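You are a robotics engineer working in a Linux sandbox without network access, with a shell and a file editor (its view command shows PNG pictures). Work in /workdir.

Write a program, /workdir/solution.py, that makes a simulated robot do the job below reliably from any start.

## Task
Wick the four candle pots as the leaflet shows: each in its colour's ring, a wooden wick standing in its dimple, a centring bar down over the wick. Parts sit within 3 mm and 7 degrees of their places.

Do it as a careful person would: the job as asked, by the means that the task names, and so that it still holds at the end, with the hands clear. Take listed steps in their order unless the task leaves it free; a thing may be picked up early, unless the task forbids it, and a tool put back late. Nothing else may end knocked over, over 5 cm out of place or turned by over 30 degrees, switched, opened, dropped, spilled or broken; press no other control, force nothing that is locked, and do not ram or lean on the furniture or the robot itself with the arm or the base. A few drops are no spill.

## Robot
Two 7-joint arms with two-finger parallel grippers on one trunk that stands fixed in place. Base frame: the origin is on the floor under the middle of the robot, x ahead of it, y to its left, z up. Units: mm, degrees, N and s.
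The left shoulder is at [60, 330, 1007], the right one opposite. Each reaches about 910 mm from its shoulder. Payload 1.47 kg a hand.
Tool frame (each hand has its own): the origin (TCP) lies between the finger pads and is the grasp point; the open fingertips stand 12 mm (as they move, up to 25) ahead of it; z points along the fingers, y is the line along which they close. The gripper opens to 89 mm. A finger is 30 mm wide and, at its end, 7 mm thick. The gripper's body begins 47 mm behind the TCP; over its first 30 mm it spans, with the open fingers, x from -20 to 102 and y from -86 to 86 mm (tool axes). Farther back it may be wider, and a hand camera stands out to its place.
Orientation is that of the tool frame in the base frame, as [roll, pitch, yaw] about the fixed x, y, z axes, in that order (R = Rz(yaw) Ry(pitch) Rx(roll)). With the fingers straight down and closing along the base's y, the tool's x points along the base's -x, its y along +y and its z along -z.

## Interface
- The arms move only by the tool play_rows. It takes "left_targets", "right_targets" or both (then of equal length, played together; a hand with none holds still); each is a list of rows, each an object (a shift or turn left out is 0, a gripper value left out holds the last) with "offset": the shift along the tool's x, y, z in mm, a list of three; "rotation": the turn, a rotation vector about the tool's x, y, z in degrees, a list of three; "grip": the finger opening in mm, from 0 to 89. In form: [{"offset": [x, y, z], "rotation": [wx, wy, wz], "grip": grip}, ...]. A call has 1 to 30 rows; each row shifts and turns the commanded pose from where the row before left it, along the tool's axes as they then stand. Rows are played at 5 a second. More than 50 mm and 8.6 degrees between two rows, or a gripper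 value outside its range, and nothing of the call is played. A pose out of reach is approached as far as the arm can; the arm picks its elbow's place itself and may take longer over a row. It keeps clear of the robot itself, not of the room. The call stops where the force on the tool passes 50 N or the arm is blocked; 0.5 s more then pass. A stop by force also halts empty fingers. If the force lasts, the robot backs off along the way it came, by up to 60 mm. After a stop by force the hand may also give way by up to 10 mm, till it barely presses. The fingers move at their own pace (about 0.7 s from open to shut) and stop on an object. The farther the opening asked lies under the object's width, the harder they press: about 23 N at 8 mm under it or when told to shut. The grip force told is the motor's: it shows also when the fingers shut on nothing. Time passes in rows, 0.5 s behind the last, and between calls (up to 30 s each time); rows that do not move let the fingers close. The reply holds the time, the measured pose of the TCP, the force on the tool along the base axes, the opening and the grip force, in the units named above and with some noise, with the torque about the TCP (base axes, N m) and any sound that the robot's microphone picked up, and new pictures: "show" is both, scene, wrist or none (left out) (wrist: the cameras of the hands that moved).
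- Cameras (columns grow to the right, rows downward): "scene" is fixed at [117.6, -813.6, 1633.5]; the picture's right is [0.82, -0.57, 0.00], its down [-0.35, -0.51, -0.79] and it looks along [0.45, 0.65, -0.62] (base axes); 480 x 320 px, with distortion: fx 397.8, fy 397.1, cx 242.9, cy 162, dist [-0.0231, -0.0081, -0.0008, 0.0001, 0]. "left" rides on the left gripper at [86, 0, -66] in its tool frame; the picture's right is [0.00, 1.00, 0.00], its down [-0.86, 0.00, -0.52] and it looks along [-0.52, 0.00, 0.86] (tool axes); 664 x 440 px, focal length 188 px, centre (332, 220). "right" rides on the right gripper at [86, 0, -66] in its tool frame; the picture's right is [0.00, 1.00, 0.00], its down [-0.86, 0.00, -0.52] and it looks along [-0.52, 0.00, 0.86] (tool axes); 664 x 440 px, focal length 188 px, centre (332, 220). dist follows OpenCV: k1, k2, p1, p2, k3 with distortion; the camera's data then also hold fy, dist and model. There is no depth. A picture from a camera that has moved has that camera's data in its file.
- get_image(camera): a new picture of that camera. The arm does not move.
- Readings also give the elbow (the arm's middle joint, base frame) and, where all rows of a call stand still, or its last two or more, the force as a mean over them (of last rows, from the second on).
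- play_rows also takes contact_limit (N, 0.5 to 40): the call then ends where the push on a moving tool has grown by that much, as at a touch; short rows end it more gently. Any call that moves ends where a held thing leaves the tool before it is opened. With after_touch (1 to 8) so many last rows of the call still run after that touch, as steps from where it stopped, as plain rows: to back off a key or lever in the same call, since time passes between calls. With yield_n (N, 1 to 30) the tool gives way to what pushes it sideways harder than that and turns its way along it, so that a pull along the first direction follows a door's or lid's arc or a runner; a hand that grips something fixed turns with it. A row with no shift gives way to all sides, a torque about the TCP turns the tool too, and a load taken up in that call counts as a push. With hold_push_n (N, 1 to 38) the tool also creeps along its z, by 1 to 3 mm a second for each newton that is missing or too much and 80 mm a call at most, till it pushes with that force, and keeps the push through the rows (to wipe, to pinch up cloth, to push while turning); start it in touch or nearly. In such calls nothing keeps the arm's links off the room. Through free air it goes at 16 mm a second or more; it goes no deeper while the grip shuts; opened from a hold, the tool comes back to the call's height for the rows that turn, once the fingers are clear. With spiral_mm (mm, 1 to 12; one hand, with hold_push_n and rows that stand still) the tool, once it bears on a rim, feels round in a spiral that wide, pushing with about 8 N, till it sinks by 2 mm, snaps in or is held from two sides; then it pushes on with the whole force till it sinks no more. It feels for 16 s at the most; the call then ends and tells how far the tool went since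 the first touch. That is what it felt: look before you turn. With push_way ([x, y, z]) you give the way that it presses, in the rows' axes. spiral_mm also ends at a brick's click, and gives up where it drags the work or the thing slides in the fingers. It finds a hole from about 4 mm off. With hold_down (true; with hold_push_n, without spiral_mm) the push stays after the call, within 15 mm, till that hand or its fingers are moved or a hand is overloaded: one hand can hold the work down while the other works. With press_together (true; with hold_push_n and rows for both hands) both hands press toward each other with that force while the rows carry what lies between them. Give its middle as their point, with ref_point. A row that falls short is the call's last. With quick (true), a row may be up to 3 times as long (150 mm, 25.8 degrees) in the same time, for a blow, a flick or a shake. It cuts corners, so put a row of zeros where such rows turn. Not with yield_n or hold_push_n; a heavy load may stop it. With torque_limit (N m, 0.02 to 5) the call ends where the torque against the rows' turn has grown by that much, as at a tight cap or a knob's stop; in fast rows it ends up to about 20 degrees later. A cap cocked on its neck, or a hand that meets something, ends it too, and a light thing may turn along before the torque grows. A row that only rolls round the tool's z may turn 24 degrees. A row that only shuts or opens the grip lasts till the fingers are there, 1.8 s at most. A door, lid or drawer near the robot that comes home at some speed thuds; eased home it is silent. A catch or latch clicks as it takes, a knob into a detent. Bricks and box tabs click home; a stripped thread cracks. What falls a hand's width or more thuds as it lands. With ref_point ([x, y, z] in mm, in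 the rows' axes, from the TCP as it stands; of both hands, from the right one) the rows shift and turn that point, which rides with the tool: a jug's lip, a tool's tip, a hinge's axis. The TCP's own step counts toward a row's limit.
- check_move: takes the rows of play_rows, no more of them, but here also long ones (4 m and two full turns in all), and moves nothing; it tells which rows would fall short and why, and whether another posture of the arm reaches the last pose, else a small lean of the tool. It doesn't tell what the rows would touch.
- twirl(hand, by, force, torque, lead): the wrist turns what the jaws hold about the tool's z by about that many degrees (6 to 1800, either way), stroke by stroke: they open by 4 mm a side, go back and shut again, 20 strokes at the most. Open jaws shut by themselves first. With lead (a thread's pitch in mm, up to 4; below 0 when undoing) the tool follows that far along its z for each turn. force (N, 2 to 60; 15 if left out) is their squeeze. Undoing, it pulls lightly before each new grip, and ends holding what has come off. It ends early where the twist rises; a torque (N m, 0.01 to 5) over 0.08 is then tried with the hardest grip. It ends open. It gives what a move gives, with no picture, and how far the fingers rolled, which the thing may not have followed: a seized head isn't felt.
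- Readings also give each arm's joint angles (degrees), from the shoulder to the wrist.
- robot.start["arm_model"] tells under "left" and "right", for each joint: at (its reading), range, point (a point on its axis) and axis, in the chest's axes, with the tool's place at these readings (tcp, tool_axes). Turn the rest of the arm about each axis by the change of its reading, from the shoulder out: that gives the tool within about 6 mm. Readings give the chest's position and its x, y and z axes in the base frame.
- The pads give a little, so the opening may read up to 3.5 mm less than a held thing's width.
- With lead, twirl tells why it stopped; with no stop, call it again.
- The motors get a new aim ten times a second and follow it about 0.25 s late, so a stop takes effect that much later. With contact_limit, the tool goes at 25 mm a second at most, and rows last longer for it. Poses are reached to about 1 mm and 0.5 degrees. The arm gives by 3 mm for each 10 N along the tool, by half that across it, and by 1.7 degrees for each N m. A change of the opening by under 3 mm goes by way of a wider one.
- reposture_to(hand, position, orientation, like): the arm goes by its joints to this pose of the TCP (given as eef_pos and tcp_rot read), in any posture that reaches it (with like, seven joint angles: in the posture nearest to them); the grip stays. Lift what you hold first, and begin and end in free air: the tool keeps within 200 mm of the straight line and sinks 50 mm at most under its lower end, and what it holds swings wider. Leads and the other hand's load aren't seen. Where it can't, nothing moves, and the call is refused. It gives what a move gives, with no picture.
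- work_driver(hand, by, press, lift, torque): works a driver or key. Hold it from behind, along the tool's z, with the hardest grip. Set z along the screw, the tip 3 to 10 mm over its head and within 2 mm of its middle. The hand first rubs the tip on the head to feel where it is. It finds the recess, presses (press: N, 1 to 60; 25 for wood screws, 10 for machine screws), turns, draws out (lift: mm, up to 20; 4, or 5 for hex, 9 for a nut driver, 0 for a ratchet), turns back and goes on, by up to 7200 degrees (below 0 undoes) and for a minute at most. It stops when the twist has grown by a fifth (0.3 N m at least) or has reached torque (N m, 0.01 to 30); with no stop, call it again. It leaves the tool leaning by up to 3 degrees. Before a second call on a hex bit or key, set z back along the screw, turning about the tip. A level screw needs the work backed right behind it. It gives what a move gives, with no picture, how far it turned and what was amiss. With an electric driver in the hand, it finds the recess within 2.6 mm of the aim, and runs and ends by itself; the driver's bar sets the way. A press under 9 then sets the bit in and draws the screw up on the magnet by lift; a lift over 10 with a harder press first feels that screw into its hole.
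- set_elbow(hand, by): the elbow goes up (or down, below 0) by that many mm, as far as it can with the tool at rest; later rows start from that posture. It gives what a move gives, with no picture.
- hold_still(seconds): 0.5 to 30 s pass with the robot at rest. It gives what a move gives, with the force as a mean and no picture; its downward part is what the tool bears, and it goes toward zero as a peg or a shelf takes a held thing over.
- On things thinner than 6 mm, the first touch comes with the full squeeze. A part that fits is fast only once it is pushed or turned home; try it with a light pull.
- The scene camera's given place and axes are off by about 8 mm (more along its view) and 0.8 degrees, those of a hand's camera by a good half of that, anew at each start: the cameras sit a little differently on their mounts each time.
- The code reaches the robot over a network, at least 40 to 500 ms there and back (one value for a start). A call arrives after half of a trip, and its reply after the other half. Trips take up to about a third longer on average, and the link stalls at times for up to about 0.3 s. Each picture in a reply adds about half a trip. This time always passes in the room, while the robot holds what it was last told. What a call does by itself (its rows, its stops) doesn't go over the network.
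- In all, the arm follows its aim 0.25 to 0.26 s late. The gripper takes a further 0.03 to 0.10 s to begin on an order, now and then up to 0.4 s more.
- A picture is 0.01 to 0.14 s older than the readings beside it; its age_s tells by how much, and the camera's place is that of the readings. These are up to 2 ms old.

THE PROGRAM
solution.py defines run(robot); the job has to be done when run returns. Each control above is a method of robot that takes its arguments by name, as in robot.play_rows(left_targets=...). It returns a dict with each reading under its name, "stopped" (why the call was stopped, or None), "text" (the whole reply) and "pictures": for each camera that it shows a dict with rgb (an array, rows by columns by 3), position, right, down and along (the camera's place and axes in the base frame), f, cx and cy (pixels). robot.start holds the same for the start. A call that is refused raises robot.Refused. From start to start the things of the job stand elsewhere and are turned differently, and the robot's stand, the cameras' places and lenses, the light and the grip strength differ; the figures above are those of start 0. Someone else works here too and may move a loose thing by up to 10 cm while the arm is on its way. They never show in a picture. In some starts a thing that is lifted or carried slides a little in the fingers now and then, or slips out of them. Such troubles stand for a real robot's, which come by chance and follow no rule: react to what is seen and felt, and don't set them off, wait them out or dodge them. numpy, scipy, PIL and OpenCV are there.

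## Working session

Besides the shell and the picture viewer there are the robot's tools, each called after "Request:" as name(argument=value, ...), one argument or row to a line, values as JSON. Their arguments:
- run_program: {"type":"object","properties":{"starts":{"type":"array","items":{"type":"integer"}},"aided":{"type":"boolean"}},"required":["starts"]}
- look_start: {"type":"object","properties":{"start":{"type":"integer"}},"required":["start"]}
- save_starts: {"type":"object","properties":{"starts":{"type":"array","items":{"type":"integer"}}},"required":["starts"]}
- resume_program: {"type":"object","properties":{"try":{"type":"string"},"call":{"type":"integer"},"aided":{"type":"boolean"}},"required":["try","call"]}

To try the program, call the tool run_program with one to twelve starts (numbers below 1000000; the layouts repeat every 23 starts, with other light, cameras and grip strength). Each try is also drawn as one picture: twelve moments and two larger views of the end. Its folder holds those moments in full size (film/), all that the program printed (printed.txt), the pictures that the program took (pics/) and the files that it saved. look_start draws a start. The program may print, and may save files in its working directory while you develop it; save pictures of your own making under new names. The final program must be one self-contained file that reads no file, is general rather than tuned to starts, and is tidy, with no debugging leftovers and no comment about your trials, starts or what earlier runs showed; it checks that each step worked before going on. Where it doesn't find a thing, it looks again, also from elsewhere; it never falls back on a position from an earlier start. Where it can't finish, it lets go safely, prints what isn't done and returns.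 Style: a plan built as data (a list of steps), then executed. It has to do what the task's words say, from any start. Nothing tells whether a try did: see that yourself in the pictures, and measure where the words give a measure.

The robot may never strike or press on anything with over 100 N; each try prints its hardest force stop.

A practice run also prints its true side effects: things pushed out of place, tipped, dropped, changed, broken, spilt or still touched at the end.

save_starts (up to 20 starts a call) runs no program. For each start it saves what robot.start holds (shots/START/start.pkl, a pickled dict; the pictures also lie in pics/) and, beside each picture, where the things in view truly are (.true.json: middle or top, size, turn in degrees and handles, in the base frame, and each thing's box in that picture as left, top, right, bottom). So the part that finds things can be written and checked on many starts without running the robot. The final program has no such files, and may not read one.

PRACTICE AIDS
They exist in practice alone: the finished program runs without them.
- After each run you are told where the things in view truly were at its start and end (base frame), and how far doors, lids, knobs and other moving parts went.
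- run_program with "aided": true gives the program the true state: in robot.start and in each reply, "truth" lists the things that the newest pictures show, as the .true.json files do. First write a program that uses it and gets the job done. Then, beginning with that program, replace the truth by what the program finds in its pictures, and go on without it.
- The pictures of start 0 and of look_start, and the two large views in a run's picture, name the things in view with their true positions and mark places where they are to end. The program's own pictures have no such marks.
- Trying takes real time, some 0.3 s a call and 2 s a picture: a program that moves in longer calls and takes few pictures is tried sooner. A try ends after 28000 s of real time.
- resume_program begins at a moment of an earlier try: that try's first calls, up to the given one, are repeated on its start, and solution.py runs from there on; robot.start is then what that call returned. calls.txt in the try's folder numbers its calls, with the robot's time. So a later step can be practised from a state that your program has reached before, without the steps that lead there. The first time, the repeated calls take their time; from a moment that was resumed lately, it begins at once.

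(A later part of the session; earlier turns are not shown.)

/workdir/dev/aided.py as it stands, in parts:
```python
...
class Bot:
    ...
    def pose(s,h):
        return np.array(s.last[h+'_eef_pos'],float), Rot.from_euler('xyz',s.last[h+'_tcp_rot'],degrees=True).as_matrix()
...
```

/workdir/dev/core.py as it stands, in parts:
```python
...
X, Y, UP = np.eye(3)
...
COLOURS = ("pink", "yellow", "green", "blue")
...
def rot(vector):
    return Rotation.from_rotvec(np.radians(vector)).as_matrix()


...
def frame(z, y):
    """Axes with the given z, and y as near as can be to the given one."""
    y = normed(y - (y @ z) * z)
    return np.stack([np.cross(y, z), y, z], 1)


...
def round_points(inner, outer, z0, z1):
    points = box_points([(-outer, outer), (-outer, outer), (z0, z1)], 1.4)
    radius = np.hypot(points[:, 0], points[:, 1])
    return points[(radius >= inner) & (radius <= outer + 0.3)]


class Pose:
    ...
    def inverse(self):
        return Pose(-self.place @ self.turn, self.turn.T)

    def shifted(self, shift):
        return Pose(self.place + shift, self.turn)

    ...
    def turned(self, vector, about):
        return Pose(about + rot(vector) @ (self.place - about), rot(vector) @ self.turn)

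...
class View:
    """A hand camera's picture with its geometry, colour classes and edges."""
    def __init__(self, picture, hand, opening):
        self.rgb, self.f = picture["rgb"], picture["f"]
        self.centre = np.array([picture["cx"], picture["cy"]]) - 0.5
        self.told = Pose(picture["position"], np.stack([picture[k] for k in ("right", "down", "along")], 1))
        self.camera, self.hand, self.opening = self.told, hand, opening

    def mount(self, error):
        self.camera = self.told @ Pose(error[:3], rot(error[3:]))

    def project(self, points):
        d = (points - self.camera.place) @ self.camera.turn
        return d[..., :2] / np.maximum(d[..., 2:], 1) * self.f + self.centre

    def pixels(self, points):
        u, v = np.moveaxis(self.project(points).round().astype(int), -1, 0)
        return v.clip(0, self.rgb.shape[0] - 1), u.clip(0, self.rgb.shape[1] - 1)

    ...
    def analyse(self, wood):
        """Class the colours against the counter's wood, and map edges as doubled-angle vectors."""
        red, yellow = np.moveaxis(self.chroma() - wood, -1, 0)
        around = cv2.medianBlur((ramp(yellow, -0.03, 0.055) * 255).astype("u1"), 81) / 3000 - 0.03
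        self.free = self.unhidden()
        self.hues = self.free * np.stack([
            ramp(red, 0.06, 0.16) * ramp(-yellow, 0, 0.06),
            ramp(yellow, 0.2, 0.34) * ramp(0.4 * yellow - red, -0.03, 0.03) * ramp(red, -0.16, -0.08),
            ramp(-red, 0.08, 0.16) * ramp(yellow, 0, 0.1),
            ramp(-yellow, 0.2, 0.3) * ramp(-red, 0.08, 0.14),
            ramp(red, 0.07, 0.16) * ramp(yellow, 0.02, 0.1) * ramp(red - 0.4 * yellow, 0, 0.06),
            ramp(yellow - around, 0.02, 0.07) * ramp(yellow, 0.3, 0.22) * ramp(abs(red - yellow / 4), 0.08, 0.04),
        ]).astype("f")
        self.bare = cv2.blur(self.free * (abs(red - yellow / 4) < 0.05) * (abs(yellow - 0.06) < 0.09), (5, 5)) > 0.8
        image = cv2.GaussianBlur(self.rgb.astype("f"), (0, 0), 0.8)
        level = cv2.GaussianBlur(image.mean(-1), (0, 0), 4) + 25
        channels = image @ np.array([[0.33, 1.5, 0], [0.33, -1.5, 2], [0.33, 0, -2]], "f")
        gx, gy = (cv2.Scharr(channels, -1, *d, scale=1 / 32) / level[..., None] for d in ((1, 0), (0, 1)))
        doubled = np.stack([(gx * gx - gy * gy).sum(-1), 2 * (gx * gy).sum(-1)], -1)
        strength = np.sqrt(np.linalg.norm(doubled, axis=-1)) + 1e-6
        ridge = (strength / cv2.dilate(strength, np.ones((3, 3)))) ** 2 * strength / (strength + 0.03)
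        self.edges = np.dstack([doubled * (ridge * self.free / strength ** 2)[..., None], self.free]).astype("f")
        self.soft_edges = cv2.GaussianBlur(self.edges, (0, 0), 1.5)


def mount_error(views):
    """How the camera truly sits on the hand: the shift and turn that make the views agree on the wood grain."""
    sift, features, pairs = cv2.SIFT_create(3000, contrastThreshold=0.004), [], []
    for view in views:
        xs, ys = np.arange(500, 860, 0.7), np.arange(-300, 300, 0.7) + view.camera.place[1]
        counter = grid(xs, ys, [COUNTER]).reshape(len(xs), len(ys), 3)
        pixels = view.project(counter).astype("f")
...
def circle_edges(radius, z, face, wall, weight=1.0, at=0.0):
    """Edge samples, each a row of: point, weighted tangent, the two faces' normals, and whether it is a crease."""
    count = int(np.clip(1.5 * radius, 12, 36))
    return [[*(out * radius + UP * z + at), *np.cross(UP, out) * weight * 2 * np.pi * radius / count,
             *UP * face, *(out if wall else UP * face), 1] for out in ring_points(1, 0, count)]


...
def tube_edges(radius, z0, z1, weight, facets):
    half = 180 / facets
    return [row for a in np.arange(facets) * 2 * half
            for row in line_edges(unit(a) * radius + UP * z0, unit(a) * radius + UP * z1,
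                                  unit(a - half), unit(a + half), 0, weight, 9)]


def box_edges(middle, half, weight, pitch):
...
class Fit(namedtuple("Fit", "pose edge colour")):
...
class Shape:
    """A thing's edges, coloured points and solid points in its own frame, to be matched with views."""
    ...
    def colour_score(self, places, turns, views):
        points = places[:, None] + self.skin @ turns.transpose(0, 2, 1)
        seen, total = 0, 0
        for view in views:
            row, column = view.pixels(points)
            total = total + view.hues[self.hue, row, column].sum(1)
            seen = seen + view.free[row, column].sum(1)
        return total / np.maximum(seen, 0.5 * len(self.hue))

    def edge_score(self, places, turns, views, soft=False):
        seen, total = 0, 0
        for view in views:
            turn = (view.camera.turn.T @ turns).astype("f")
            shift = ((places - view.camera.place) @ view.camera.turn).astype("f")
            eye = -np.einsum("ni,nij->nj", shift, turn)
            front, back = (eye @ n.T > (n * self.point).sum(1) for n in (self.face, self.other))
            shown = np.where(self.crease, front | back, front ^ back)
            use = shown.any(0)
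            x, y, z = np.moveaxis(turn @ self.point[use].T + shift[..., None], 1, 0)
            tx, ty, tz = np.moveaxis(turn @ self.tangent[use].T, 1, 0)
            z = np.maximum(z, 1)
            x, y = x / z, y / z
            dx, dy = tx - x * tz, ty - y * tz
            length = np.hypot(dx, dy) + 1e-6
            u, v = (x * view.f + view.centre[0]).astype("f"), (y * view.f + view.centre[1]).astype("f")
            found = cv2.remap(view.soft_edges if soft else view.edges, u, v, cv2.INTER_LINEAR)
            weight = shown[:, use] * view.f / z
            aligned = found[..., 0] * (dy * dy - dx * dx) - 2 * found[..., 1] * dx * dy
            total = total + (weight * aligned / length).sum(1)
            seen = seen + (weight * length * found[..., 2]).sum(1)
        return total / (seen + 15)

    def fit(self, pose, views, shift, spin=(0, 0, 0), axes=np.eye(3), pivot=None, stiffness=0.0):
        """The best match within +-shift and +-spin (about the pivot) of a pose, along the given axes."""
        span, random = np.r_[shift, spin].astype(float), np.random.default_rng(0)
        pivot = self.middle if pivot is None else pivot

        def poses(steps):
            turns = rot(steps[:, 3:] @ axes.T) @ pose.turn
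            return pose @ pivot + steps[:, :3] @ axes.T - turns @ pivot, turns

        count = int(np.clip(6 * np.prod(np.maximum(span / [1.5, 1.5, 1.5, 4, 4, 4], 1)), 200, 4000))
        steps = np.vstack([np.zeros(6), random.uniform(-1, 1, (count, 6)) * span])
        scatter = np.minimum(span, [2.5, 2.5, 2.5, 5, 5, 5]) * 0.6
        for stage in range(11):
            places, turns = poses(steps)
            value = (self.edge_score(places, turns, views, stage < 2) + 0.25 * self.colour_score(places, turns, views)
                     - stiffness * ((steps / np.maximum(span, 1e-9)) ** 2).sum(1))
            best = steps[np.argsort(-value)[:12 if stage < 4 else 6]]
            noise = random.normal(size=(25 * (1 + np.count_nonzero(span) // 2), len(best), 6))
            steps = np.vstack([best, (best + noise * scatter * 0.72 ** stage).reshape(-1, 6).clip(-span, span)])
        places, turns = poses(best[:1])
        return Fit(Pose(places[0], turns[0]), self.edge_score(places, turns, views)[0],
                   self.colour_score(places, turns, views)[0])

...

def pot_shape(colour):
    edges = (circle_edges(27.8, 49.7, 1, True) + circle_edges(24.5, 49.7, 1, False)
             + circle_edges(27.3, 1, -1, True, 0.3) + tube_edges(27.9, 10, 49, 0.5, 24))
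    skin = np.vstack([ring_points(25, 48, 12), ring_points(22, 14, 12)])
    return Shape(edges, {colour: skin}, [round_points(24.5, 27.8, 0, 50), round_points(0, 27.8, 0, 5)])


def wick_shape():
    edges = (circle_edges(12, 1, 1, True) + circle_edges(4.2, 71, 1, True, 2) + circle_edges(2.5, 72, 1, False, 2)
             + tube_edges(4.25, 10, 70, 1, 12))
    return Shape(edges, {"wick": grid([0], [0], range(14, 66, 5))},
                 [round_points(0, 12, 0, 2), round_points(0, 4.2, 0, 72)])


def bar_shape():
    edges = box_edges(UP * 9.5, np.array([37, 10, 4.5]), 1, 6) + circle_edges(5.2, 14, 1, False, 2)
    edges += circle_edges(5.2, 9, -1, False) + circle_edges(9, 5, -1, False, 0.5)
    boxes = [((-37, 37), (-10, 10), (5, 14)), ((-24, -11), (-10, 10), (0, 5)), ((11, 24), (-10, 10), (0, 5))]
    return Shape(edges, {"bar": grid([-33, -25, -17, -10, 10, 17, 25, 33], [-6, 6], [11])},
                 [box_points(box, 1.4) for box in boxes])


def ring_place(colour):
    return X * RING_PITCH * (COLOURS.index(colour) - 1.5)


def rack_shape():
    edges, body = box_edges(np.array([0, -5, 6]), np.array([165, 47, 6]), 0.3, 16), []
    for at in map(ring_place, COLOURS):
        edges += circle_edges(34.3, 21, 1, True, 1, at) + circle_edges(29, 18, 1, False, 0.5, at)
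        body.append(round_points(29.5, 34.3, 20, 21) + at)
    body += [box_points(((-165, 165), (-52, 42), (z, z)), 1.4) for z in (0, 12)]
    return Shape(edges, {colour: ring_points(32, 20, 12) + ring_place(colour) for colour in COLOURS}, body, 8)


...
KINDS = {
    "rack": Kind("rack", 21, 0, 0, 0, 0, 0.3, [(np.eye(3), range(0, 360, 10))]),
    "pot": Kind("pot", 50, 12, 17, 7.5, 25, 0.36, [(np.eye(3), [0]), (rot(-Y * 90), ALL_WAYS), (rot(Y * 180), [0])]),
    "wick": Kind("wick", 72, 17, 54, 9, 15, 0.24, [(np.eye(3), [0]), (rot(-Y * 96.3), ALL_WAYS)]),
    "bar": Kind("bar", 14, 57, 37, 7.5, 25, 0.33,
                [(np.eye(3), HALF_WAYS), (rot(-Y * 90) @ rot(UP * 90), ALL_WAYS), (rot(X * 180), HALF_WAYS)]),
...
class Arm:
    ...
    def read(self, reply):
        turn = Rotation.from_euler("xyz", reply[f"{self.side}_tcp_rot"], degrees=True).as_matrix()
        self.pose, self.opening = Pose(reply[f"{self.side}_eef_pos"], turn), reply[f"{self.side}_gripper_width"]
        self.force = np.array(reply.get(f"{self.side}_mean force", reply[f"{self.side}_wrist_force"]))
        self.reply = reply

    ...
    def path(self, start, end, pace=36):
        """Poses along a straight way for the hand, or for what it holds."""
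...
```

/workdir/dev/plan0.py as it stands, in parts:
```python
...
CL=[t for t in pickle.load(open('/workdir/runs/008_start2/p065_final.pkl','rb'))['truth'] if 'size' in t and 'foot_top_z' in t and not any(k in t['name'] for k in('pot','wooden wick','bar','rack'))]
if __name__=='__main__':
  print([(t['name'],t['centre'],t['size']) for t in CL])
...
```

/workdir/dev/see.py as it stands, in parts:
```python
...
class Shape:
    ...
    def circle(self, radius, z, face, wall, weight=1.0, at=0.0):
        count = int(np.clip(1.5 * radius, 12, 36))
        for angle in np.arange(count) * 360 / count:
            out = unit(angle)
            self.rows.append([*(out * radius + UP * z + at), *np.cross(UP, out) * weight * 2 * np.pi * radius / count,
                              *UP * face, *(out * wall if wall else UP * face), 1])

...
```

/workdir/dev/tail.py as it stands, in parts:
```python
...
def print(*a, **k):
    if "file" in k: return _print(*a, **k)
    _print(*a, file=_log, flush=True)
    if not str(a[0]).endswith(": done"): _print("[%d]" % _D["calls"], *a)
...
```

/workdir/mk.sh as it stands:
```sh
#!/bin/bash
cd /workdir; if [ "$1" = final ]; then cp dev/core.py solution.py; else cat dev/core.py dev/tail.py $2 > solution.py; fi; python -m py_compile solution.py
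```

```bash
cd /workdir && cp dev/core.py dev/core_v1.py && python - <<'E'
import re
p='dev/core.py'; s=open(p).read()
def sub(a,b,n=1):
    global s
    assert s.count(a)>=1,(a,s.count(a))
    if n==1: assert s.count(a)==1,(a,s.count(a))
    s=s.replace(a,b)
sub('''        self.edges = np.dstack([doubled * (ridge * self.free / strength ** 2)[..., None], self.free]).astype("f")
        self.soft_edges = cv2.GaussianBlur(self.edges, (0, 0), 1.5)
''','''        self.edges = np.dstack([doubled * (ridge * self.free / strength ** 2)[..., None], self.free]).astype("f")
        self.soft_edges = cv2.GaussianBlur(self.edges, (0, 0), 1.5)

    def obstruct(self, bodies):
        """Note how deep each pixel sees past these known things."""
        depth = np.full(self.rgb.shape[:2], 1e4, "f")
        for points in bodies:
            np.minimum.at(depth, self.pixels(points), (points - self.camera.place) @ self.camera.turn[:, 2] + 4)
        self.depth = cv2.erode(depth, np.ones((3, 3)))
''')
sub('''        self.camera, self.hand, self.opening = self.told, hand, opening
''','''        self.camera, self.hand, self.opening = self.told, hand, opening
        self.obstruct([])
''')
sub('''            row, column = view.pixels(points)
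            total = total + view.hues[self.hue, row, column].sum(1)
            seen = seen + view.free[row, column].sum(1)
        return total / np.maximum(seen, 0.5 * len(self.hue))
''','''            row, column = view.pixels(points)
            shown = (points - view.camera.place) @ view.camera.turn[:, 2] < view.depth[row, column]
            total = total + (shown * view.hues[self.hue, row, column]).sum(1)
            seen = seen + (shown * view.free[row, column]).sum(1)
        return total / np.maximum(seen, 0.5 * len(self.hue))
''')
sub('''            weight = shown[:, use] * view.f / z
''','''            weight = (shown[:, use] & (z < cv2.remap(view.depth, u, v, cv2.INTER_NEAREST))) * view.f / z
''')
sub('''def pot_shape(colour):
    edges = (circle_edges(27.8, 49.7, 1, True) + circle_edges(24.5, 49.7, 1, False)
             + circle_edges(27.3, 1, -1, True, 0.3) + tube_edges(27.9, 10, 49, 0.5, 24))
''','''def rim_edges(at=0.0):
    return circle_edges(27.8, 49.7, 1, True, 1, at) + circle_edges(24.5, 49.7, 1, False, 1, at)


def pot_shape(colour):
    edges = rim_edges() + circle_edges(27.3, 1, -1, True, 0.3) + tube_edges(27.9, 10, 49, 0.5, 24)
''')
sub('''def rack_shape():
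    edges, body = box_edges(np.array([0, -5, 6]), np.array([165, 47, 6]), 0.3, 16), []
    for at in map(ring_place, COLOURS):
        edges += circle_edges(34.3, 21, 1, True, 1, at) + circle_edges(29, 18, 1, False, 0.5, at)
        body.append(round_points(29.5, 34.3, 20, 21) + at)
''','''def rack_shape(filled=()):
    """The rack, with pots in the rings of some colours."""
    edges, body = box_edges(np.array([0, -5, 6]), np.array([165, 47, 6]), 0.3, 16), []
    for colour in COLOURS:
        at = ring_place(colour)
        if colour in filled:
            edges += circle_edges(34.3, 21, 0, True, 1, at) + rim_edges(at + UP * 12)
        else:
            edges += circle_edges(34.3, 21, 1, True, 1, at) + circle_edges(29, 18, 1, False, 0.5, at)
        body.append(round_points(29.5, 34.3, 20, 21) + at)
''')
open(p,'w').write(s)
E
cat > dev/rec.py <<'E'
import sys, glob, pickle, re, importlib, time, numpy as np
sys.path.insert(0,'/workdir/dev')
import core as C
from core import *
np.set_printoptions(suppress=True, precision=1, linewidth=200)
def load(f):
    d=pickle.load(open(f,'rb'))
    v=View(d['pic'],Pose(d['place'],d['turn']),d['opening'])
    if d['mount'] is not None: v.mount(d['mount']); v.analyse(d['wood'])
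    return d,v
def kind(t):
    for k in ('rack','pot','wick','bar'):
        if k in t['name'] and 'wax' not in t['name']: return k
SH={'wick':wick_shape(),'bar':bar_shape(),**{c:pot_shape(c) for c in COLOURS}}
def shape(t):
    k=kind(t); return SH[t['name'].split()[0]] if k=='pot' else SH.get(k)
def tpose(t):
    k=kind(t); R=rot(UP*t['yaw'])
    if k=='rack': return Pose(np.array([*t['centre'][:2],910.])+R@[0,5,0],R)
    return Pose(np.array(t['centre'])-UP*KINDS[k].height/2,R)
E
python - <<'E'
import sys; sys.path.insert(0,'/workdir/dev')
from rec import *
d,v=load('/workdir/runs/009_start4/v0106.pkl'); print(d['held']); 
for t in d['truth'][:4]: print(t)
E
```

```text
('blue pot', array([-14.7,   0. ,  42.9]), array([[ 0.9,  0.2,  0.4],
       [ 0.2, -1. , -0. ],
       [ 0.4,  0.1, -0.9]]))
{'name': 'pouring rack', 'centre': [663.0, -158.0, 920.0], 'size': [330.0, 94.0, 21.0], 'yaw': -85.0, 'tilt': 0, 'foot_top_z': [910.0, 931.0]}
{'name': 'pink candle pot', 'centre': [658.0, -38.0, 947.0], 'size': [56.0, 56.0, 50.0], 'yaw': -115.0, 'tilt': 0, 'foot_top_z': [922.0, 972.0]}
{'name': 'wooden wick', 'centre': [521.0, -79.0, 946.0], 'size': [24.0, 24.0, 72.0], 'yaw': -124.0, 'tilt': 0, 'foot_top_z': [910.0, 982.0]}
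{'name': 'centring bar', 'centre': [571.0, 70.0, 917.0], 'size': [74.0, 20.0, 14.0], 'yaw': 9.0, 'tilt': 0, 'foot_top_z': [910.0, 924.0]}
```

```bash
cd /workdir && nproc && cat > dev/h1.py <<'E'
import sys; sys.path.insert(0,'/workdir/dev')
from rec import *
from multiprocessing import Pool
cv2.setNumThreads(1)
def fit2(self, pose, views, shift, spin=(0, 0, 0), axes=np.eye(3), pivot=None, stiffness=0.0, mode=1):
    span, random = np.r_[shift, spin].astype(float), np.random.default_rng(0)
    pivot = self.middle if pivot is None else pivot
    def poses(steps):
        turns = rot(steps[:, 3:] @ axes.T) @ pose.turn
        return pose @ pivot + steps[:, :3] @ axes.T - turns @ pivot, turns
    count = int(np.clip(6 * np.prod(np.maximum(span / [1.5, 1.5, 1.5, 4, 4, 4], 1)), 200, 4000))
    steps = np.vstack([np.zeros(6), random.uniform(-1, 1, (count, 6)) * span])
    scatter = np.minimum(span, [2.5, 2.5, 2.5, 5, 5, 5]) * 0.6
    N=[11,13,16][mode-1]
    for stage in range(N):
        places, turns = poses(steps)
        value = (self.edge_score(places, turns, views, stage < 2) + 0.25 * self.colour_score(places, turns, views)
                 - stiffness * ((steps / np.maximum(span, 1e-9)) ** 2).sum(1))
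        best = steps[np.argsort(-value)[:16]]
        n=8 * (1 + np.count_nonzero(span))
        size=(n//2,len(best))
        along = (best[random.integers(len(best), size=size)] - best) * random.normal(size=(*size, 1))
        noise = random.normal(size=(*size, 6)) * scatter * [0.72,0.76,0.8][mode-1] ** stage
        steps = np.vstack([best, (best + noise).reshape(-1, 6), (best+along+0.3*noise).reshape(-1,6)]).clip(-span, span)
    places, turns = poses(best[:1])
    return Fit(Pose(places[0], turns[0]), self.edge_score(places, turns, views)[0], self.colour_score(places, turns, views)[0])
def one(f):
    d=pickle.load(open(f,'rb'))
    if not d['held']: return
    d,v=load(f); name,hp,ht=d['held']; k=name.split()[-1]; sh=SH[name.split()[0]]
    held=Pose(hp,ht); hand=v.hand; pose=hand@held; mid=UP*KINDS[k].height/2
    ts=[t for t in d['truth'] if kind(t)==k]
    if not ts: return
    t=min(ts,key=lambda t:np.linalg.norm(t['centre']-pose@mid))
    if np.linalg.norm(t['centre']-pose@mid)>15 or pose@mid@UP>1060: return
    axes=frame(UP,hand.turn[:,1]); out=[]
    rng=np.random.default_rng(d['call'])
    p0=pose.turned(axes[:,1]*rng.uniform(-6,6),hand@(UP*18)).shifted(axes@[rng.uniform(-3,3),0,rng.uniform(0,7)])
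    pad=p0.inverse()@(hand@(UP*18))
    for mode in (0,1,3):
        t0=time.time()
        r=sh.fit(p0,[v],(14,.5,14),(0,25,0),axes,pad,0.03) if mode==0 else fit2(sh,p0,[v],(14,.5,14),(0,25,0),axes,pad,0.03,mode)
        e=axes.T@(r.pose@mid-t['centre'])
        out.append([*e,r.pose.tilt-t['tilt'],r.score,time.time()-t0])
    return k,f,np.array(out)
if __name__=='__main__':
    fs=sorted(glob.glob('/workdir/runs/009*/v*.pkl'))
    with Pool() as P: R=[r for r in P.map(one,fs,8) if r]
    pickle.dump(R,open('/tmp/h1.pkl','wb'))
    np.set_printoptions(precision=2)
    for k in ('pot','wick','bar'):
        A=np.array([r[2] for r in R if r[0]==k]); print(k,len(A))
        for m in range(A.shape[1]): print('  mean',A[:,m].mean(0),'sd',A[:,m,:4].std(0),'max',abs(A[:,m,:4]).max(0))
E
OMP_NUM_THREADS=1 timeout 550 python dev/h1.py
```

```text
2
pot 55
  mean [-0.14 -0.11 -0.41  0.34  0.81  0.11] sd [0.78 0.34 0.99 1.41] max [2.95 0.83 3.16 4.85]
  mean [-0.17 -0.11 -0.36  0.54  0.81  0.11] sd [0.81 0.34 1.08 1.41] max [2.67 0.82 3.18 4.72]
  mean [-0.22 -0.11 -0.31  0.44  0.81  0.14] sd [0.89 0.34 1.14 1.55] max [3.   0.83 3.19 4.65]
wick 24
  mean [-1.39  0.01  3.1   0.96  0.68  0.06] sd [0.79 0.27 1.78 1.08] max [3.08 0.69 6.51 4.9 ]
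  mean [-1.43  0.01  3.19  0.99  0.68  0.06] sd [0.83 0.27 1.81 1.08] max [3.19 0.68 7.04 4.92]
  mean [-1.39  0.01  3.08  0.98  0.68  0.08] sd [0.84 0.27 1.8  1.07] max [3.26 0.69 6.63 4.82]
bar 202
  mean [ 0.38 -0.16 -0.83 -0.41  0.84  0.06] sd [0.73 0.33 1.76 2.76] max [2.46 0.94 8.35 9.6 ]
  mean [ 0.38 -0.16 -0.83 -0.4   0.84  0.06] sd [0.73 0.33 1.72 2.71] max [2.42 0.91 8.25 9.68]
  mean [ 0.39 -0.16 -0.85 -0.44  0.84  0.07] sd [0.73 0.33 1.74 2.76] max [2.44 0.92 8.17 9.56]
```

```bash
cd /workdir && python - <<'E'
import pickle, numpy as np
np.set_printoptions(precision=1,suppress=True,linewidth=200)
R=pickle.load(open('/tmp/h1.pkl','rb'))
for k in ('pot','bar'):
    L=[r for r in R if r[0]==k]
    L.sort(key=lambda r:-max(abs(r[2][0,3]),abs(r[2][0,0])*2))
    for r in L[:14]:
        d=pickle.load(open(r[1],'rb')); 
        t=min([t for t in d['truth'] if k in t['name']],key=lambda t:np.linalg.norm(t['centre']-d['place']))
        print(k,r[1][14:],r[2][0,:4],'%.2f'%r[2][0,4],'z%.0f'%d['place'][2],'lean%.0f'%np.degrees(np.arcsin(d['turn'][2,0])),'w%.0f'%d['opening'],'truetilt',t['tilt'])
E
```

```text
pot 009_start4/v0120.pkl [-2.9 -0.6  2.5 -4.5] 0.73 z992 lean21 w55 truetilt 5
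pot 009_start15/v0118.pkl [ 0.7  0.1 -3.   4.9] 0.77 z985 lean25 w56 truetilt 0
pot 009_start4/v0106.pkl [-2.4  0.5  2.5  3.2] 0.73 z984 lean25 w55 truetilt 0
pot 009_start4/v0110.pkl [ 2.4 -0.  -3.2 -4.6] 0.77 z992 lean20 w55 truetilt 5
pot 009_start4/v0134.pkl [-2.3  0.1  3.1  4.5] 0.73 z991 lean26 w55 truetilt 0
pot 009_start15/v0032.pkl [-0.7  0.3  0.   0.9] 0.78 z984 lean25 w55 truetilt 0
pot 009_start12/v0043.pkl [-0.7 -0.4 -1.  -0.9] 0.79 z985 lean24 w55 truetilt 1
pot 009_start4/v0221.pkl [ 0.7 -0.8 -1.1 -0.3] 0.89 z971 lean25 w55 truetilt 1
pot 009_start15/v0128.pkl [-0.7 -0.3 -0.1  0.8] 0.78 z986 lean25 w56 truetilt 0
pot 009_start15/v0064.pkl [-0.7 -0.1 -0.7  0.5] 0.77 z984 lean24 w56 truetilt 0
pot 009_start12/v0156.pkl [-0.7 -0.1 -0.4  1. ] 0.85 z984 lean25 w56 truetilt 0
pot 009_start17/v0195.pkl [ 0.6 -0.2 -0.7  0.7] 0.82 z984 lean25 w56 truetilt 0
pot 009_start16/v0116.pkl [-0.4  0.1 -1.   1.2] 0.84 z985 lean25 w56 truetilt 0
pot 009_start17/v0165.pkl [ 0.6  0.2 -0.4  0.3] 0.82 z982 lean25 w56 truetilt 0
bar 009_start4/v0896.pkl [ 1.4 -0.1  8.2  9.6] 0.80 z956 lean50 w20 truetilt 0
bar 009_start7/v0349.pkl [0.8 0.2 6.3 9.1] 0.88 z957 lean46 w20 truetilt 1
bar 009_start16/v0471.pkl [ 1.4  0.1 -2.2  8.4] 0.87 z1059 lean30 w20 truetilt 5
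bar 009_start12/v0294.pkl [1.5 0.7 8.3 7.7] 0.75 z956 lean55 w20 truetilt 2
bar 009_start4/v0418.pkl [ 2.5 -0.1 -4.5  6.9] 0.69 z954 lean36 w74 truetilt 2
bar 009_start4/v1011.pkl [-0.2  0.2 -3.4 -6.2] 0.88 z1071 lean40 w20 truetilt 7
bar 009_start16/v0262.pkl [ 0.7 -0.2 -1.6 -5.9] 0.94 z1059 lean30 w20 truetilt 25
bar 009_start4/v0801.pkl [ 2.1 -0.2  7.2  5.4] 0.78 z963 lean52 w20 truetilt 1
bar 009_start4/v0987.pkl [ 0.7 -0.4 -2.9  5.4] 0.79 z1059 lean30 w20 truetilt 5
bar 009_start16/v0362.pkl [ 0.2 -0.1 -4.  -5.1] 0.83 z1070 lean40 w20 truetilt 15
bar 009_start16/v0354.pkl [ 1.4  0.3 -2.4  5. ] 0.82 z1060 lean15 w20 truetilt 10
bar 009_start4/v0463.pkl [-0.1 -0.3 -2.8 -5. ] 0.72 z1059 lean30 w20 truetilt 5
bar 009_start16/v0467.pkl [ 1.2 -0.6 -3.3  4.8] 0.90 z1058 lean30 w20 truetilt 5
bar 009_start4/v1007.pkl [ 1.2 -0.6 -2.7  4.7] 0.89 z1061 lean20 w20 truetilt 15
```

```bash
cd /workdir && cat >> dev/rec.py <<'E'
def draw(v,items,box=None,scale=2):
    im=cv2.resize(v.rgb,None,fx=scale,fy=scale,interpolation=cv2.INTER_CUBIC)
    for sh,pose,col in items:
        eye=pose.inverse()@v.camera.place
        fr,bk=((n@eye)>(n*sh.point).sum(1) for n in (sh.face,sh.other))
        shown=np.where(sh.crease,fr|bk,fr^bk); P=pose@sh.point[shown]
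        r,c=v.pixels(P); ok=((P-v.camera.place)@v.camera.turn[:,2]<v.depth[r,c])&(v.free[r,c]>0)
        for p in (v.project(P[ok])+.5)*scale-.5: cv2.circle(im,tuple(int(x*4) for x in p),4,col,-1,cv2.LINE_AA,2)
    if box: im=im[box[1]*scale:box[3]*scale,box[0]*scale:box[2]*scale]
    return im
def save(ims,cols,name='/workdir/m.png'):
    while len(ims)%cols: ims.append(ims[0]*0)
    cv2.imwrite(name,np.vstack([np.hstack(ims[i:i+cols]) for i in range(0,len(ims),cols)])[...,::-1])
E
cat > dev/h2.py <<'E'
import sys; sys.path.insert(0,'/workdir/dev')
from rec import *
ims=[]
for f in ['009_start4/v0106','009_start15/v0118','009_start4/v0896','009_start7/v0349']:
    d,v=load(f'/workdir/runs/{f}.pkl'); name,hp,ht=d['held']; k=name.split()[-1]; sh=SH[name.split()[0]]
    held=Pose(hp,ht); hand=v.hand; pose=hand@held; mid=UP*KINDS[k].height/2
    t=min([t for t in d['truth'] if kind(t)==k],key=lambda t:np.linalg.norm(t['centre']-pose@mid))
    axes=frame(UP,hand.turn[:,1]); rng=np.random.default_rng(d['call'])
    p0=pose.turned(axes[:,1]*rng.uniform(-6,6),hand@(UP*18)).shifted(axes@[rng.uniform(-3,3),0,rng.uniform(0,7)])
    r=sh.fit(p0,[v],(14,.5,14),(0,25,0),axes,p0.inverse()@(hand@(UP*18)),0.03)
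    tp=tpose(t); tf=sh.fit(tp,[v],(.7,.7,.7),(0,.7,1),axes); print(f,r.edge,r.colour,tf.edge,tf.colour)
    ims.append(draw(v,[(sh,r.pose,(255,0,0)),(sh,tf.pose,(0,0,0))],(232,90,432,300),3))
save(ims,2)
E
python dev/h2.py
```

```text
009_start4/v0106 0.4791869181671851 1.0 0.47834656059953323 1.0
009_start15/v0118 0.5173631420164283 1.0 0.5385353756491109 1.0
009_start4/v0896 0.5635736350566101 0.95208347 0.5349541977760578 0.9459729
009_start7/v0349 0.6334902860735061 0.99645114 0.6074032703179136 1.0
```

View /workdir/m.png

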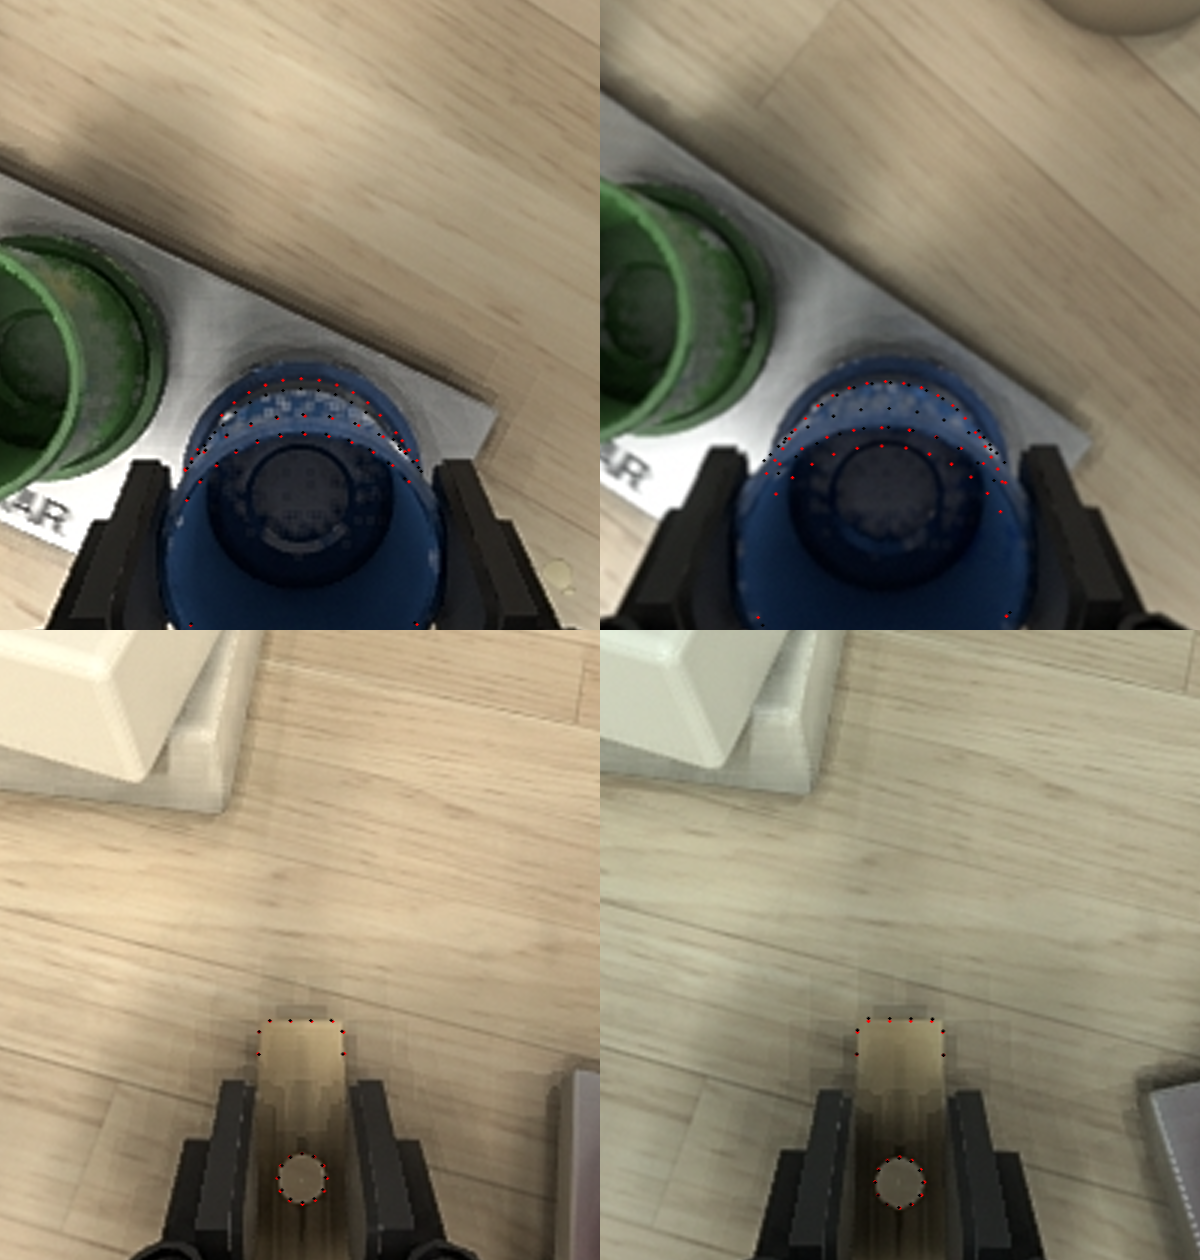

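```bash
cd /workdir && cat > dev/h3.py <<'E'
import sys; sys.path.insert(0,'/workdir/dev')
from rec import *
V=[]
for r in pickle.load(open('/tmp/h1.pkl','rb')):
    if r[0]=='pot' and abs(r[2][0,3])<1.1 and abs(r[2][0,0])<.8:
        d,v=load(r[1]); name=d['held'][0]; t=[t for t in d['truth'] if t['name'].startswith(name.split()[0])][0]
        if t['tilt']>0: continue
        V.append((v,SH[name.split()[0]].fit(tpose(t),[v],(.6,.6,.6)).pose))
print(len(V))
for z in (2,3,4,5,6,7,8,9,10):
    row=[]
    for r in (11,12,12.5,13,13.5,14,14.5,15,16,17,22,23,23.5,24,24.5,25):
        sh=Shape(circle_edges(r,z,1,False),{'wick':np.zeros((1,3))},[np.zeros((1,3))])
        row.append(np.mean([sh.edge_score(p.place[None],p.turn[None],[v])[0] for v,p in V]))
    print(z,' '.join('%.2f'%x for x in row))
E
python dev/h3.py
```

```text
35
2 0.23 0.27 0.26 0.27 0.28 0.28 0.24 0.19 0.12 0.16 0.13 0.16 0.18 0.20 0.22 0.24
3 0.21 0.29 0.26 0.27 0.30 0.29 0.23 0.15 0.12 0.21 0.15 0.18 0.20 0.22 0.23 0.23
4 0.18 0.30 0.28 0.28 0.32 0.28 0.20 0.13 0.15 0.23 0.17 0.20 0.22 0.22 0.21 0.21
5 0.15 0.32 0.31 0.29 0.29 0.25 0.18 0.13 0.20 0.22 0.20 0.22 0.22 0.20 0.19 0.21
6 0.12 0.34 0.36 0.28 0.24 0.21 0.18 0.16 0.23 0.18 0.23 0.23 0.19 0.16 0.18 0.25
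7 0.10 0.36 0.40 0.27 0.17 0.18 0.22 0.22 0.23 0.15 0.26 0.20 0.15 0.15 0.22 0.32
8 0.10 0.36 0.39 0.24 0.11 0.18 0.28 0.28 0.19 0.12 0.27 0.15 0.12 0.18 0.30 0.39
9 0.11 0.33 0.34 0.21 0.11 0.20 0.34 0.32 0.15 0.12 0.24 0.11 0.15 0.27 0.39 0.42
10 0.14 0.27 0.28 0.21 0.15 0.25 0.37 0.31 0.12 0.12 0.18 0.12 0.23 0.37 0.44 0.37
```

```bash
cd /workdir && sed -i 's/for z in (2,3,4,5,6,7,8,9,10)/for z in (4,5,6,7,8,9,10,11,12,13)/; s/for r in (11,12,12.5,13,13.5,14,14.5,15,16,17,22,23,23.5,24,24.5,25)/for r in (12.25,14,14.25,14.5,14.75,23,23.5,24,24.5,25,25.5,26,26.5,27)/' dev/h3.py && python dev/h3.py
```

```text
35
4 0.29 0.28 0.24 0.20 0.16 0.20 0.22 0.22 0.21 0.21 0.22 0.25 0.31 0.38
5 0.33 0.25 0.22 0.18 0.15 0.22 0.22 0.20 0.19 0.21 0.25 0.31 0.34 0.37
6 0.37 0.21 0.20 0.18 0.17 0.23 0.19 0.16 0.18 0.25 0.32 0.35 0.34 0.32
7 0.40 0.18 0.20 0.22 0.22 0.20 0.15 0.15 0.22 0.32 0.38 0.36 0.29 0.25
8 0.40 0.18 0.24 0.28 0.29 0.15 0.12 0.18 0.30 0.39 0.39 0.31 0.23 0.20
9 0.36 0.20 0.29 0.34 0.35 0.11 0.15 0.27 0.39 0.42 0.34 0.24 0.18 0.18
10 0.28 0.25 0.33 0.37 0.37 0.12 0.23 0.37 0.44 0.37 0.26 0.18 0.16 0.18
11 0.21 0.29 0.34 0.35 0.34 0.20 0.34 0.44 0.41 0.29 0.20 0.16 0.15 0.18
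12 0.17 0.31 0.30 0.29 0.28 0.31 0.43 0.43 0.33 0.22 0.16 0.15 0.17 0.20
13 0.17 0.28 0.25 0.23 0.22 0.40 0.43 0.36 0.25 0.18 0.16 0.16 0.18 0.20
```

```bash
cd /workdir && python - <<'E'
p='dev/core.py'; s=open(p).read()
def sub(a,b):
    global s
    assert s.count(a)==1,(a,s.count(a))
    s=s.replace(a,b)
sub('''        """The best match within +-shift and +-spin (about the pivot) of a pose, along the given axes."""''',
'''        """The best match within +-shift and +-spin (about the pivot) of a pose, along the given axes.

        Each mm or degree away from that pose costs the match so much stiffness.
        """''')
sub('''- stiffness * ((steps / np.maximum(span, 1e-9)) ** 2).sum(1))''','''- (abs(steps) * stiffness).sum(1))''')
sub('''def pot_shape(colour):
    edges = rim_edges() + circle_edges(27.3, 1, -1, True, 0.3) + tube_edges(27.9, 10, 49, 0.5, 24)
''','''def pot_shape(colour, from_above=False):
    edges = rim_edges() + circle_edges(27.3, 1, -1, True, 0.3) + tube_edges(27.9, 10, 49, 0.5, 24)
    if from_above:
        edges = rim_edges() + circle_edges(24.5, 10, 1, False) + circle_edges(12.3, 7.5, 1, False, 2)
''')
open(p,'w').write(s)
E
cat > dev/h1.py <<'E'
import sys; sys.path.insert(0,'/workdir/dev')
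from rec import *
from multiprocessing import Pool
cv2.setNumThreads(1)
IN={c:pot_shape(c,True) for c in COLOURS}
K=[(.001,0,.001,0,.001,0),(.005,.01,.002,0,.003,0),(.01,.01,.003,0,.006,0)]
def one(f):
    d=pickle.load(open(f,'rb'))
    if not d['held'] or d['place'][2]>1044: return
    d,v=load(f); name,hp,ht=d['held']; k=name.split()[-1]; sh=IN.get(name.split()[0]) or SH[k]
    held=Pose(hp,ht); hand=v.hand; pose=hand@held; mid=UP*KINDS[k].height/2
    ts=[t for t in d['truth'] if kind(t)==k]
    if not ts: return
    t=min(ts,key=lambda t:np.linalg.norm(t['centre']-pose@mid))
    if np.linalg.norm(t['centre']-pose@mid)>15 or t['tilt']>1: return
    axes=frame(UP,hand.turn[:,1]); out=[]
    true=Pose(t['centre']-mid,frame(UP,pose.turn[:,1]))
    rng=np.random.default_rng(d['call'])
    for dx,dz,dr in ((0,0,0),(0,6,0),(2,3,5),(-2,3,-5),(1,5,15)):
        p0=true.turned(axes[:,1]*dr,hand@(UP*18)).shifted(axes@[dx,0,dz])
        pad=p0.inverse()@(hand@(UP*18)); o=[]
        for st in K:
            r=sh.fit(p0,[v],(14,.5,14),(0,25,0),axes,pad,st)
            at=mid if k=='bar' else 0*mid
            o.append([*axes.T@(r.pose@at-true@at),r.pose.tilt,r.edge])
        out.append(o)
    return k,f,np.array(out)
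if __name__=='__main__':
    fs=sorted(glob.glob('/workdir/runs/009*/v*.pkl'))
    with Pool() as P: R=[r for r in P.map(one,fs,8) if r]
    pickle.dump(R,open('/tmp/h1b.pkl','wb'))
    np.set_printoptions(precision=1)
    for k in ('pot','wick','bar'):
        A=np.array([r[2] for r in R if r[0]==k]); print(k,len(A),'edge min %.2f'%A[:,0,0,4].min())
        for c in range(A.shape[1]):
            print('  ',' | '.join(f'rms {np.sqrt((A[:,c,m,[0,2,3]]**2).mean(0))} max {abs(A[:,c,m,[0,2,3]]).max(0)}' for m in range(A.shape[2])))
E
OMP_NUM_THREADS=1 timeout 550 python dev/h1.py
```

```text
pot 52 edge min 0.43
   rms [0.4 0.8 0.4] max [0.9 1.6 0.9] | rms [0.4 0.8 0.3] max [0.9 1.6 0.7] | rms [0.3 0.8 0.3] max [0.7 1.6 0.8]
   rms [0.4 0.8 0.4] max [0.9 1.6 0.9] | rms [0.3 0.8 0.3] max [0.9 1.6 0.7] | rms [0.3 0.8 0.3] max [0.7 1.7 0.8]
   rms [0.4 0.8 0.4] max [0.9 1.6 0.9] | rms [0.4 0.8 0.4] max [1.  1.6 0.8] | rms [0.4 1.1 0.9] max [1.  3.7 4.2]
   rms [0.6 1.2 0.5] max [3.6 6.7 2.3] | rms [0.6 1.2 0.5] max [3.6 6.7 2.2] | rms [0.4 0.9 0.8] max [1.1 2.8 2.6]
   rms [1.4 1.2 1.4] max [6.  4.  5.7] | rms [1.8 1.4 1.9] max [6.  4.  6.9] | rms [2.1 1.4 2.7] max [7.2 4.  7.2]Traceback (most recent call last):
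  File "/workdir/dev/h1.py", line 34, in <module>
    A=np.array([r[2] for r in R if r[0]==k]); print(k,len(A),'edge min %.2f'%A[:,0,0,4].min())
                                                                             ~^^^^^^^^^
IndexError: too many indices for array: array is 1-dimensional, but 4 were indexed
```

```bash
cd /workdir && sed -i "s/if not d\['held'\] or d\['place'\]\[2\]>1044: return/if not d['held'] or 'pot' in d['held'][0] or d['place'][2]>(1056 if d['held'][0]=='wick' else 1044): return/; s/for k in ('pot','wick','bar'):/for k in ('wick','bar'):/" dev/h1.py && OMP_NUM_THREADS=1 timeout 550 python dev/h1.py
```

```text
Traceback (most recent call last):
  File "/workdir/dev/h1.py", line 34, in <module>
    A=np.array([r[2] for r in R if r[0]==k]); print(k,len(A),'edge min %.2f'%A[:,0,0,4].min())
                                                                             ~^^^^^^^^^
IndexError: too many indices for array: array is 1-dimensional, but 4 were indexed
```

```bash
cd /workdir && grep -A22 "choose wick" runs/009_start17/log.txt | sed -n 1,42p | cut -c1-150
```

```text
  choose wick [570.3 -42.  910. ] tilt 0 right h10 l20 w8 m6.9 -> [727.4 -55.5 927. ] pink
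   #212 r t384.8 [ 550.1  -46.5 1045.2] h10 l20 w25.5 F [ 1.1  0.  -0.1] st484    
   #213 r t385.8 [ 549.7  -45.4 1033.2] h10 l20 w25.5 F [ 0.   0.2 -0.1] st476    
   #214 r t387.1 [ 549.7  -45.3 1033. ] h10 l20 w25.5 F [-0.   0.1 -0.3] st476    
     fit confirm wick 1 [570.4 -41.7 910. ] d [0.1 0.3 0. ] [0. 0. 0.] e0.47 c1.00
   #215 r t388.3 [ 559.4  -44.8 1019.5] h10 l20 w25.5 F [-1.2 -0.5 -1.3] st480    
   #216 r t389.4 [ 559.8  -43.3 1019.4] h10 l20 w25.5 F [ 0.4  0.2 -0.2] st480    
   #217 r t391.8 [560.1 -42.8 986. ] h10 l20 w25.5 F [0.2 0.  0.2] st465    
   #218 r t393.0 [560.  -42.9 986.3] h10 l20 w25.5 F [-0.3  0.1  0.1] st465    
     fit confirm wick 1 [570.2 -41.8 910. ] d [-0.1 -0.2  0. ] [0. 0. 0.] e0.46 c1.00
   #219 r t394.8 [560.  -42.9 986.3] h10 l20 w8.7 F [-0.1 -0.4  0.1] st465    
   #220 r t396.0 [ 559.4  -43.  1006.5] h10 l20 w8.7 F [ 0.7 -0.3 -0.6] st472  heldErr [ 0.4  0.  -0.2] tilt 0  
   #221 r t397.4 [ 561.5  -43.2 1058.3] h10 l20 w8.7 F [ 0.  -1.  -0.7] st499  heldErr [ 0.3  0.2 -0. ] tilt 0  
   #222 r t399.3 [ 715.2  -57.3 1056.3] h10 l20 w8.7 F [ 0.3 -0.7 -0.3] st611  heldErr [ 0.5  0.5 -0. ] tilt 1  
   #223 r t400.5 [ 715.2  -56.  1056.4] h10 l20 w8.7 F [-0.3 -0.1  0.1] st612  heldErr [ 0.5  0.2 -0.1] tilt 0  
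     fit check_hold wick 1 [725.4 -54.3 980.1] d [-0.1 -0.   0. ] [0. 0. 0.] e0.36 c1.00
     fit check_hold wick 1 [724.7 -54.6 977.2] d [ 2.3  0.2 -3. ] [-0.8  4.4 -0. ] e0.40 c1.00
     fit confirm rack 1 [ 697.4 -172.   910. ] d [-0.3 -0.1  0. ] [ 0.  0. -0.] e0.31 c0.75
     fit confirm pink 1 [727.3 -55.2 921.6] d [ 0.  -0.1  0. ] [0. 0. 0.] e0.53 c0.89
   #224 r t402.0 [ 717.   -58.2 1057.5] h10 l20 w8.7 F [0.2 0.1 0.7] st613  heldErr [ 0.8 -0.5 -0.2] tilt 0  
   #225 r t403.0 [ 717.3  -57.  1057.2] h10 l20 w8.7 F [-0.4 -0.4 -0.1] st614  heldErr [0.5 0.2 0.1] tilt 0  
   #226 r t406.0 [ 717.7  -57.7 1013.3] h10 l20 w8.7 F [ 0.  -0.5  0.6] st596  heldErr [ 0.1 -0.2 -0. ] tilt 0  
   #227 r t407.0 [ 717.8  -56.5 1014.4] h10 l20 w8.7 F [ 0.7  0.4 -0.6] st597  heldErr [ 1.  -0.4 -0.1] tilt 0  
--
  choose wick [ 559.2 -108.2  910. ] tilt 0 right h10 l15 w8 m7.5 -> [ 706.9 -133.7  927. ] yellow
   #237 r t421.6 [ 539.9 -109.3 1044.7] h10 l15 w26.1 F [-0.2  0.1  0.9] st470    
   #238 r t422.6 [ 540.5 -111.8 1033.5] h10 l15 w26.1 F [ 0.1  0.1 -0.3] st464    
   #239 r t423.8 [ 540.4 -111.7 1033.5] h10 l15 w26.1 F [0.  0.3 0. ] st464    
     fit confirm wick 1 [ 559.1 -108.   910. ] d [-0.1  0.2  0. ] [0. 0. 0.] e0.47 c1.00
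   #240 r t425.1 [ 551.7 -109.5 1020. ] h10 l15 w26.1 F [-0.4 -0.3  0.2] st466    
   #241 r t426.1 [ 550.  -110.4 1020.7] h10 l15 w26.1 F [0.4 0.7 0.6] st465    
   #242 r t427.1 [ 549.9 -108.9 1019.7] h10 l15 w26.1 F [-0.8  0.6  0.9] st465    
   #243 r t428.1 [ 550.6 -110.2 1021.1] h10 l15 w26.1 F [ 1.1 -0.4 -0.6] st465    
   #244 r t430.7 [ 550.  -110.5  988.9] h10 l15 w26.1 F [-0.1 -0.2  0.7] st449    
   #245 r t431.9 [ 549.9 -110.4  988.8] h10 l15 w26.1 F [ 0.1  0.1 -0.2] st449    
     fit confirm wick 1 [ 559.1 -108.2  910. ] d [ 0.  -0.2  0. ] [0. 0. 0.] e0.46 c1.00
   #246 r t433.8 [ 549.9 -110.1  988.8] h10 l15 w8.8 F [-0.2  0.1  0.2] st449    
   #247 r t435.0 [ 550.2 -109.9 1009.1] h10 l15 w8.8 F [ 0.3  0.1 -1.4] st459  heldErr [ 0.4  0.4 -0.3] tilt 0  
   #248 r t436.4 [ 550.  -110.  1060.4] h10 l15 w8.8 F [ 0.3 -0.4 -0.2] st486  heldErr [0.7 0.5 0.4] tilt 0  
   #249 r t438.2 [ 696.8 -134.5 1059.5] h10 l15 w8.8 F [ 0.7 -0.4  0.6] st594  heldErr [ 0.8 -0.   0.3] tilt 0  
   #250 r t439.4 [ 696.9 -134.8 1058.8] h10 l15 w8.8 F [ 0.1 -0.3 -0. ] st594  heldErr [ 0.8  0.3 -0. ] tilt 0  
     fit check_hold wick 1 [ 706.7 -133.3  980. ] d [0.5 0.1 0. ] [0. 0. 0.] e0.37 c1.00
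```

```bash
cd /workdir && sed -i "s/1056 if/1063 if/" dev/h1.py && OMP_NUM_THREADS=1 timeout 550 python dev/h1.py; cat > dev/h2.py <<'E'
import sys; sys.path.insert(0,'/workdir/dev')
from rec import *
ims=[]
for f in ['009_start17/v0223','009_start17/v0250']:
    d,v=load(f'/workdir/runs/{f}.pkl'); name,hp,ht=d['held']; k=name.split()[-1]; sh=SH[name.split()[0]]
    held=Pose(hp,ht); hand=v.hand; pose=hand@held
    ims.append(draw(v,[(sh,pose,(0,0,0))],(272,140,392,300),4))
save(ims,2)
E
python dev/h2.py
```

```text
wick 24 edge min 0.40
   rms [0.8 3.1 1.2] max [1.7 5.8 4.7] | rms [0.5 1.6 0.4] max [1.  3.1 0.8] | rms [0.4 1.1 0.3] max [1.  2.3 0.9]
   rms [1.1 4.1 0.9] max [2.1 6.2 2. ] | rms [1.  3.4 0.7] max [2.  5.9 1.4] | rms [0.7 2.5 0.5] max [1.6 4.6 1.3]
   rms [0.9 3.3 0.9] max [1.8 5.4 2. ] | rms [0.7 2.4 0.7] max [1.7 3.3 2.2] | rms [0.5 1.9 0.8] max [1.2 3.1 2.1]
   rms [1.  3.6 1.6] max [1.8 5.3 4.9] | rms [0.9 3.6 1.6] max [1.7 4.8 4.8] | rms [0.9 3.6 1.6] max [1.5 5.1 4.9]
   rms [1.  3.9 1.3] max [2.1 5.3 4.8] | rms [0.9 3.3 0.7] max [1.7 5.  1.3] | rms [0.8 2.7 0.5] max [1.6 4.5 1.2]
bar 45 edge min 0.41
   rms [0.6 1.  1.6] max [1.7 2.4 4.2] | rms [0.5 0.9 1.1] max [1.1 2.4 3.8] | rms [0.5 0.8 0.8] max [1.  2.3 3. ]
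   rms [0.7 2.  2.6] max [ 1.8  8.2 10. ] | rms [0.6 1.1 1.3] max [1.8 2.4 4. ] | rms [0.6 1.5 1.1] max [2.  7.3 5.1]
   rms [0.7 1.7 2.2] max [1.8 8.2 9.5] | rms [0.6 1.1 1.8] max [1.9 2.5 4.7] | rms [0.6 1.2 2.1] max [2.  2.6 4.9]
   rms [0.8 2.1 2.5] max [2.2 8.2 9.5] | rms [0.7 1.9 2.3] max [2.1 7.3 9.5] | rms [0.8 2.1 2.5] max [2.2 7.3 9.3]
   rms [0.8 2.  2.4] max [2.2 8.1 9.5] | rms [0.6 1.3 1.7] max [1.8 3.7 4.7] | rms [1.4 2.3 7.6] max [ 4.4  8.2 15. ]
```

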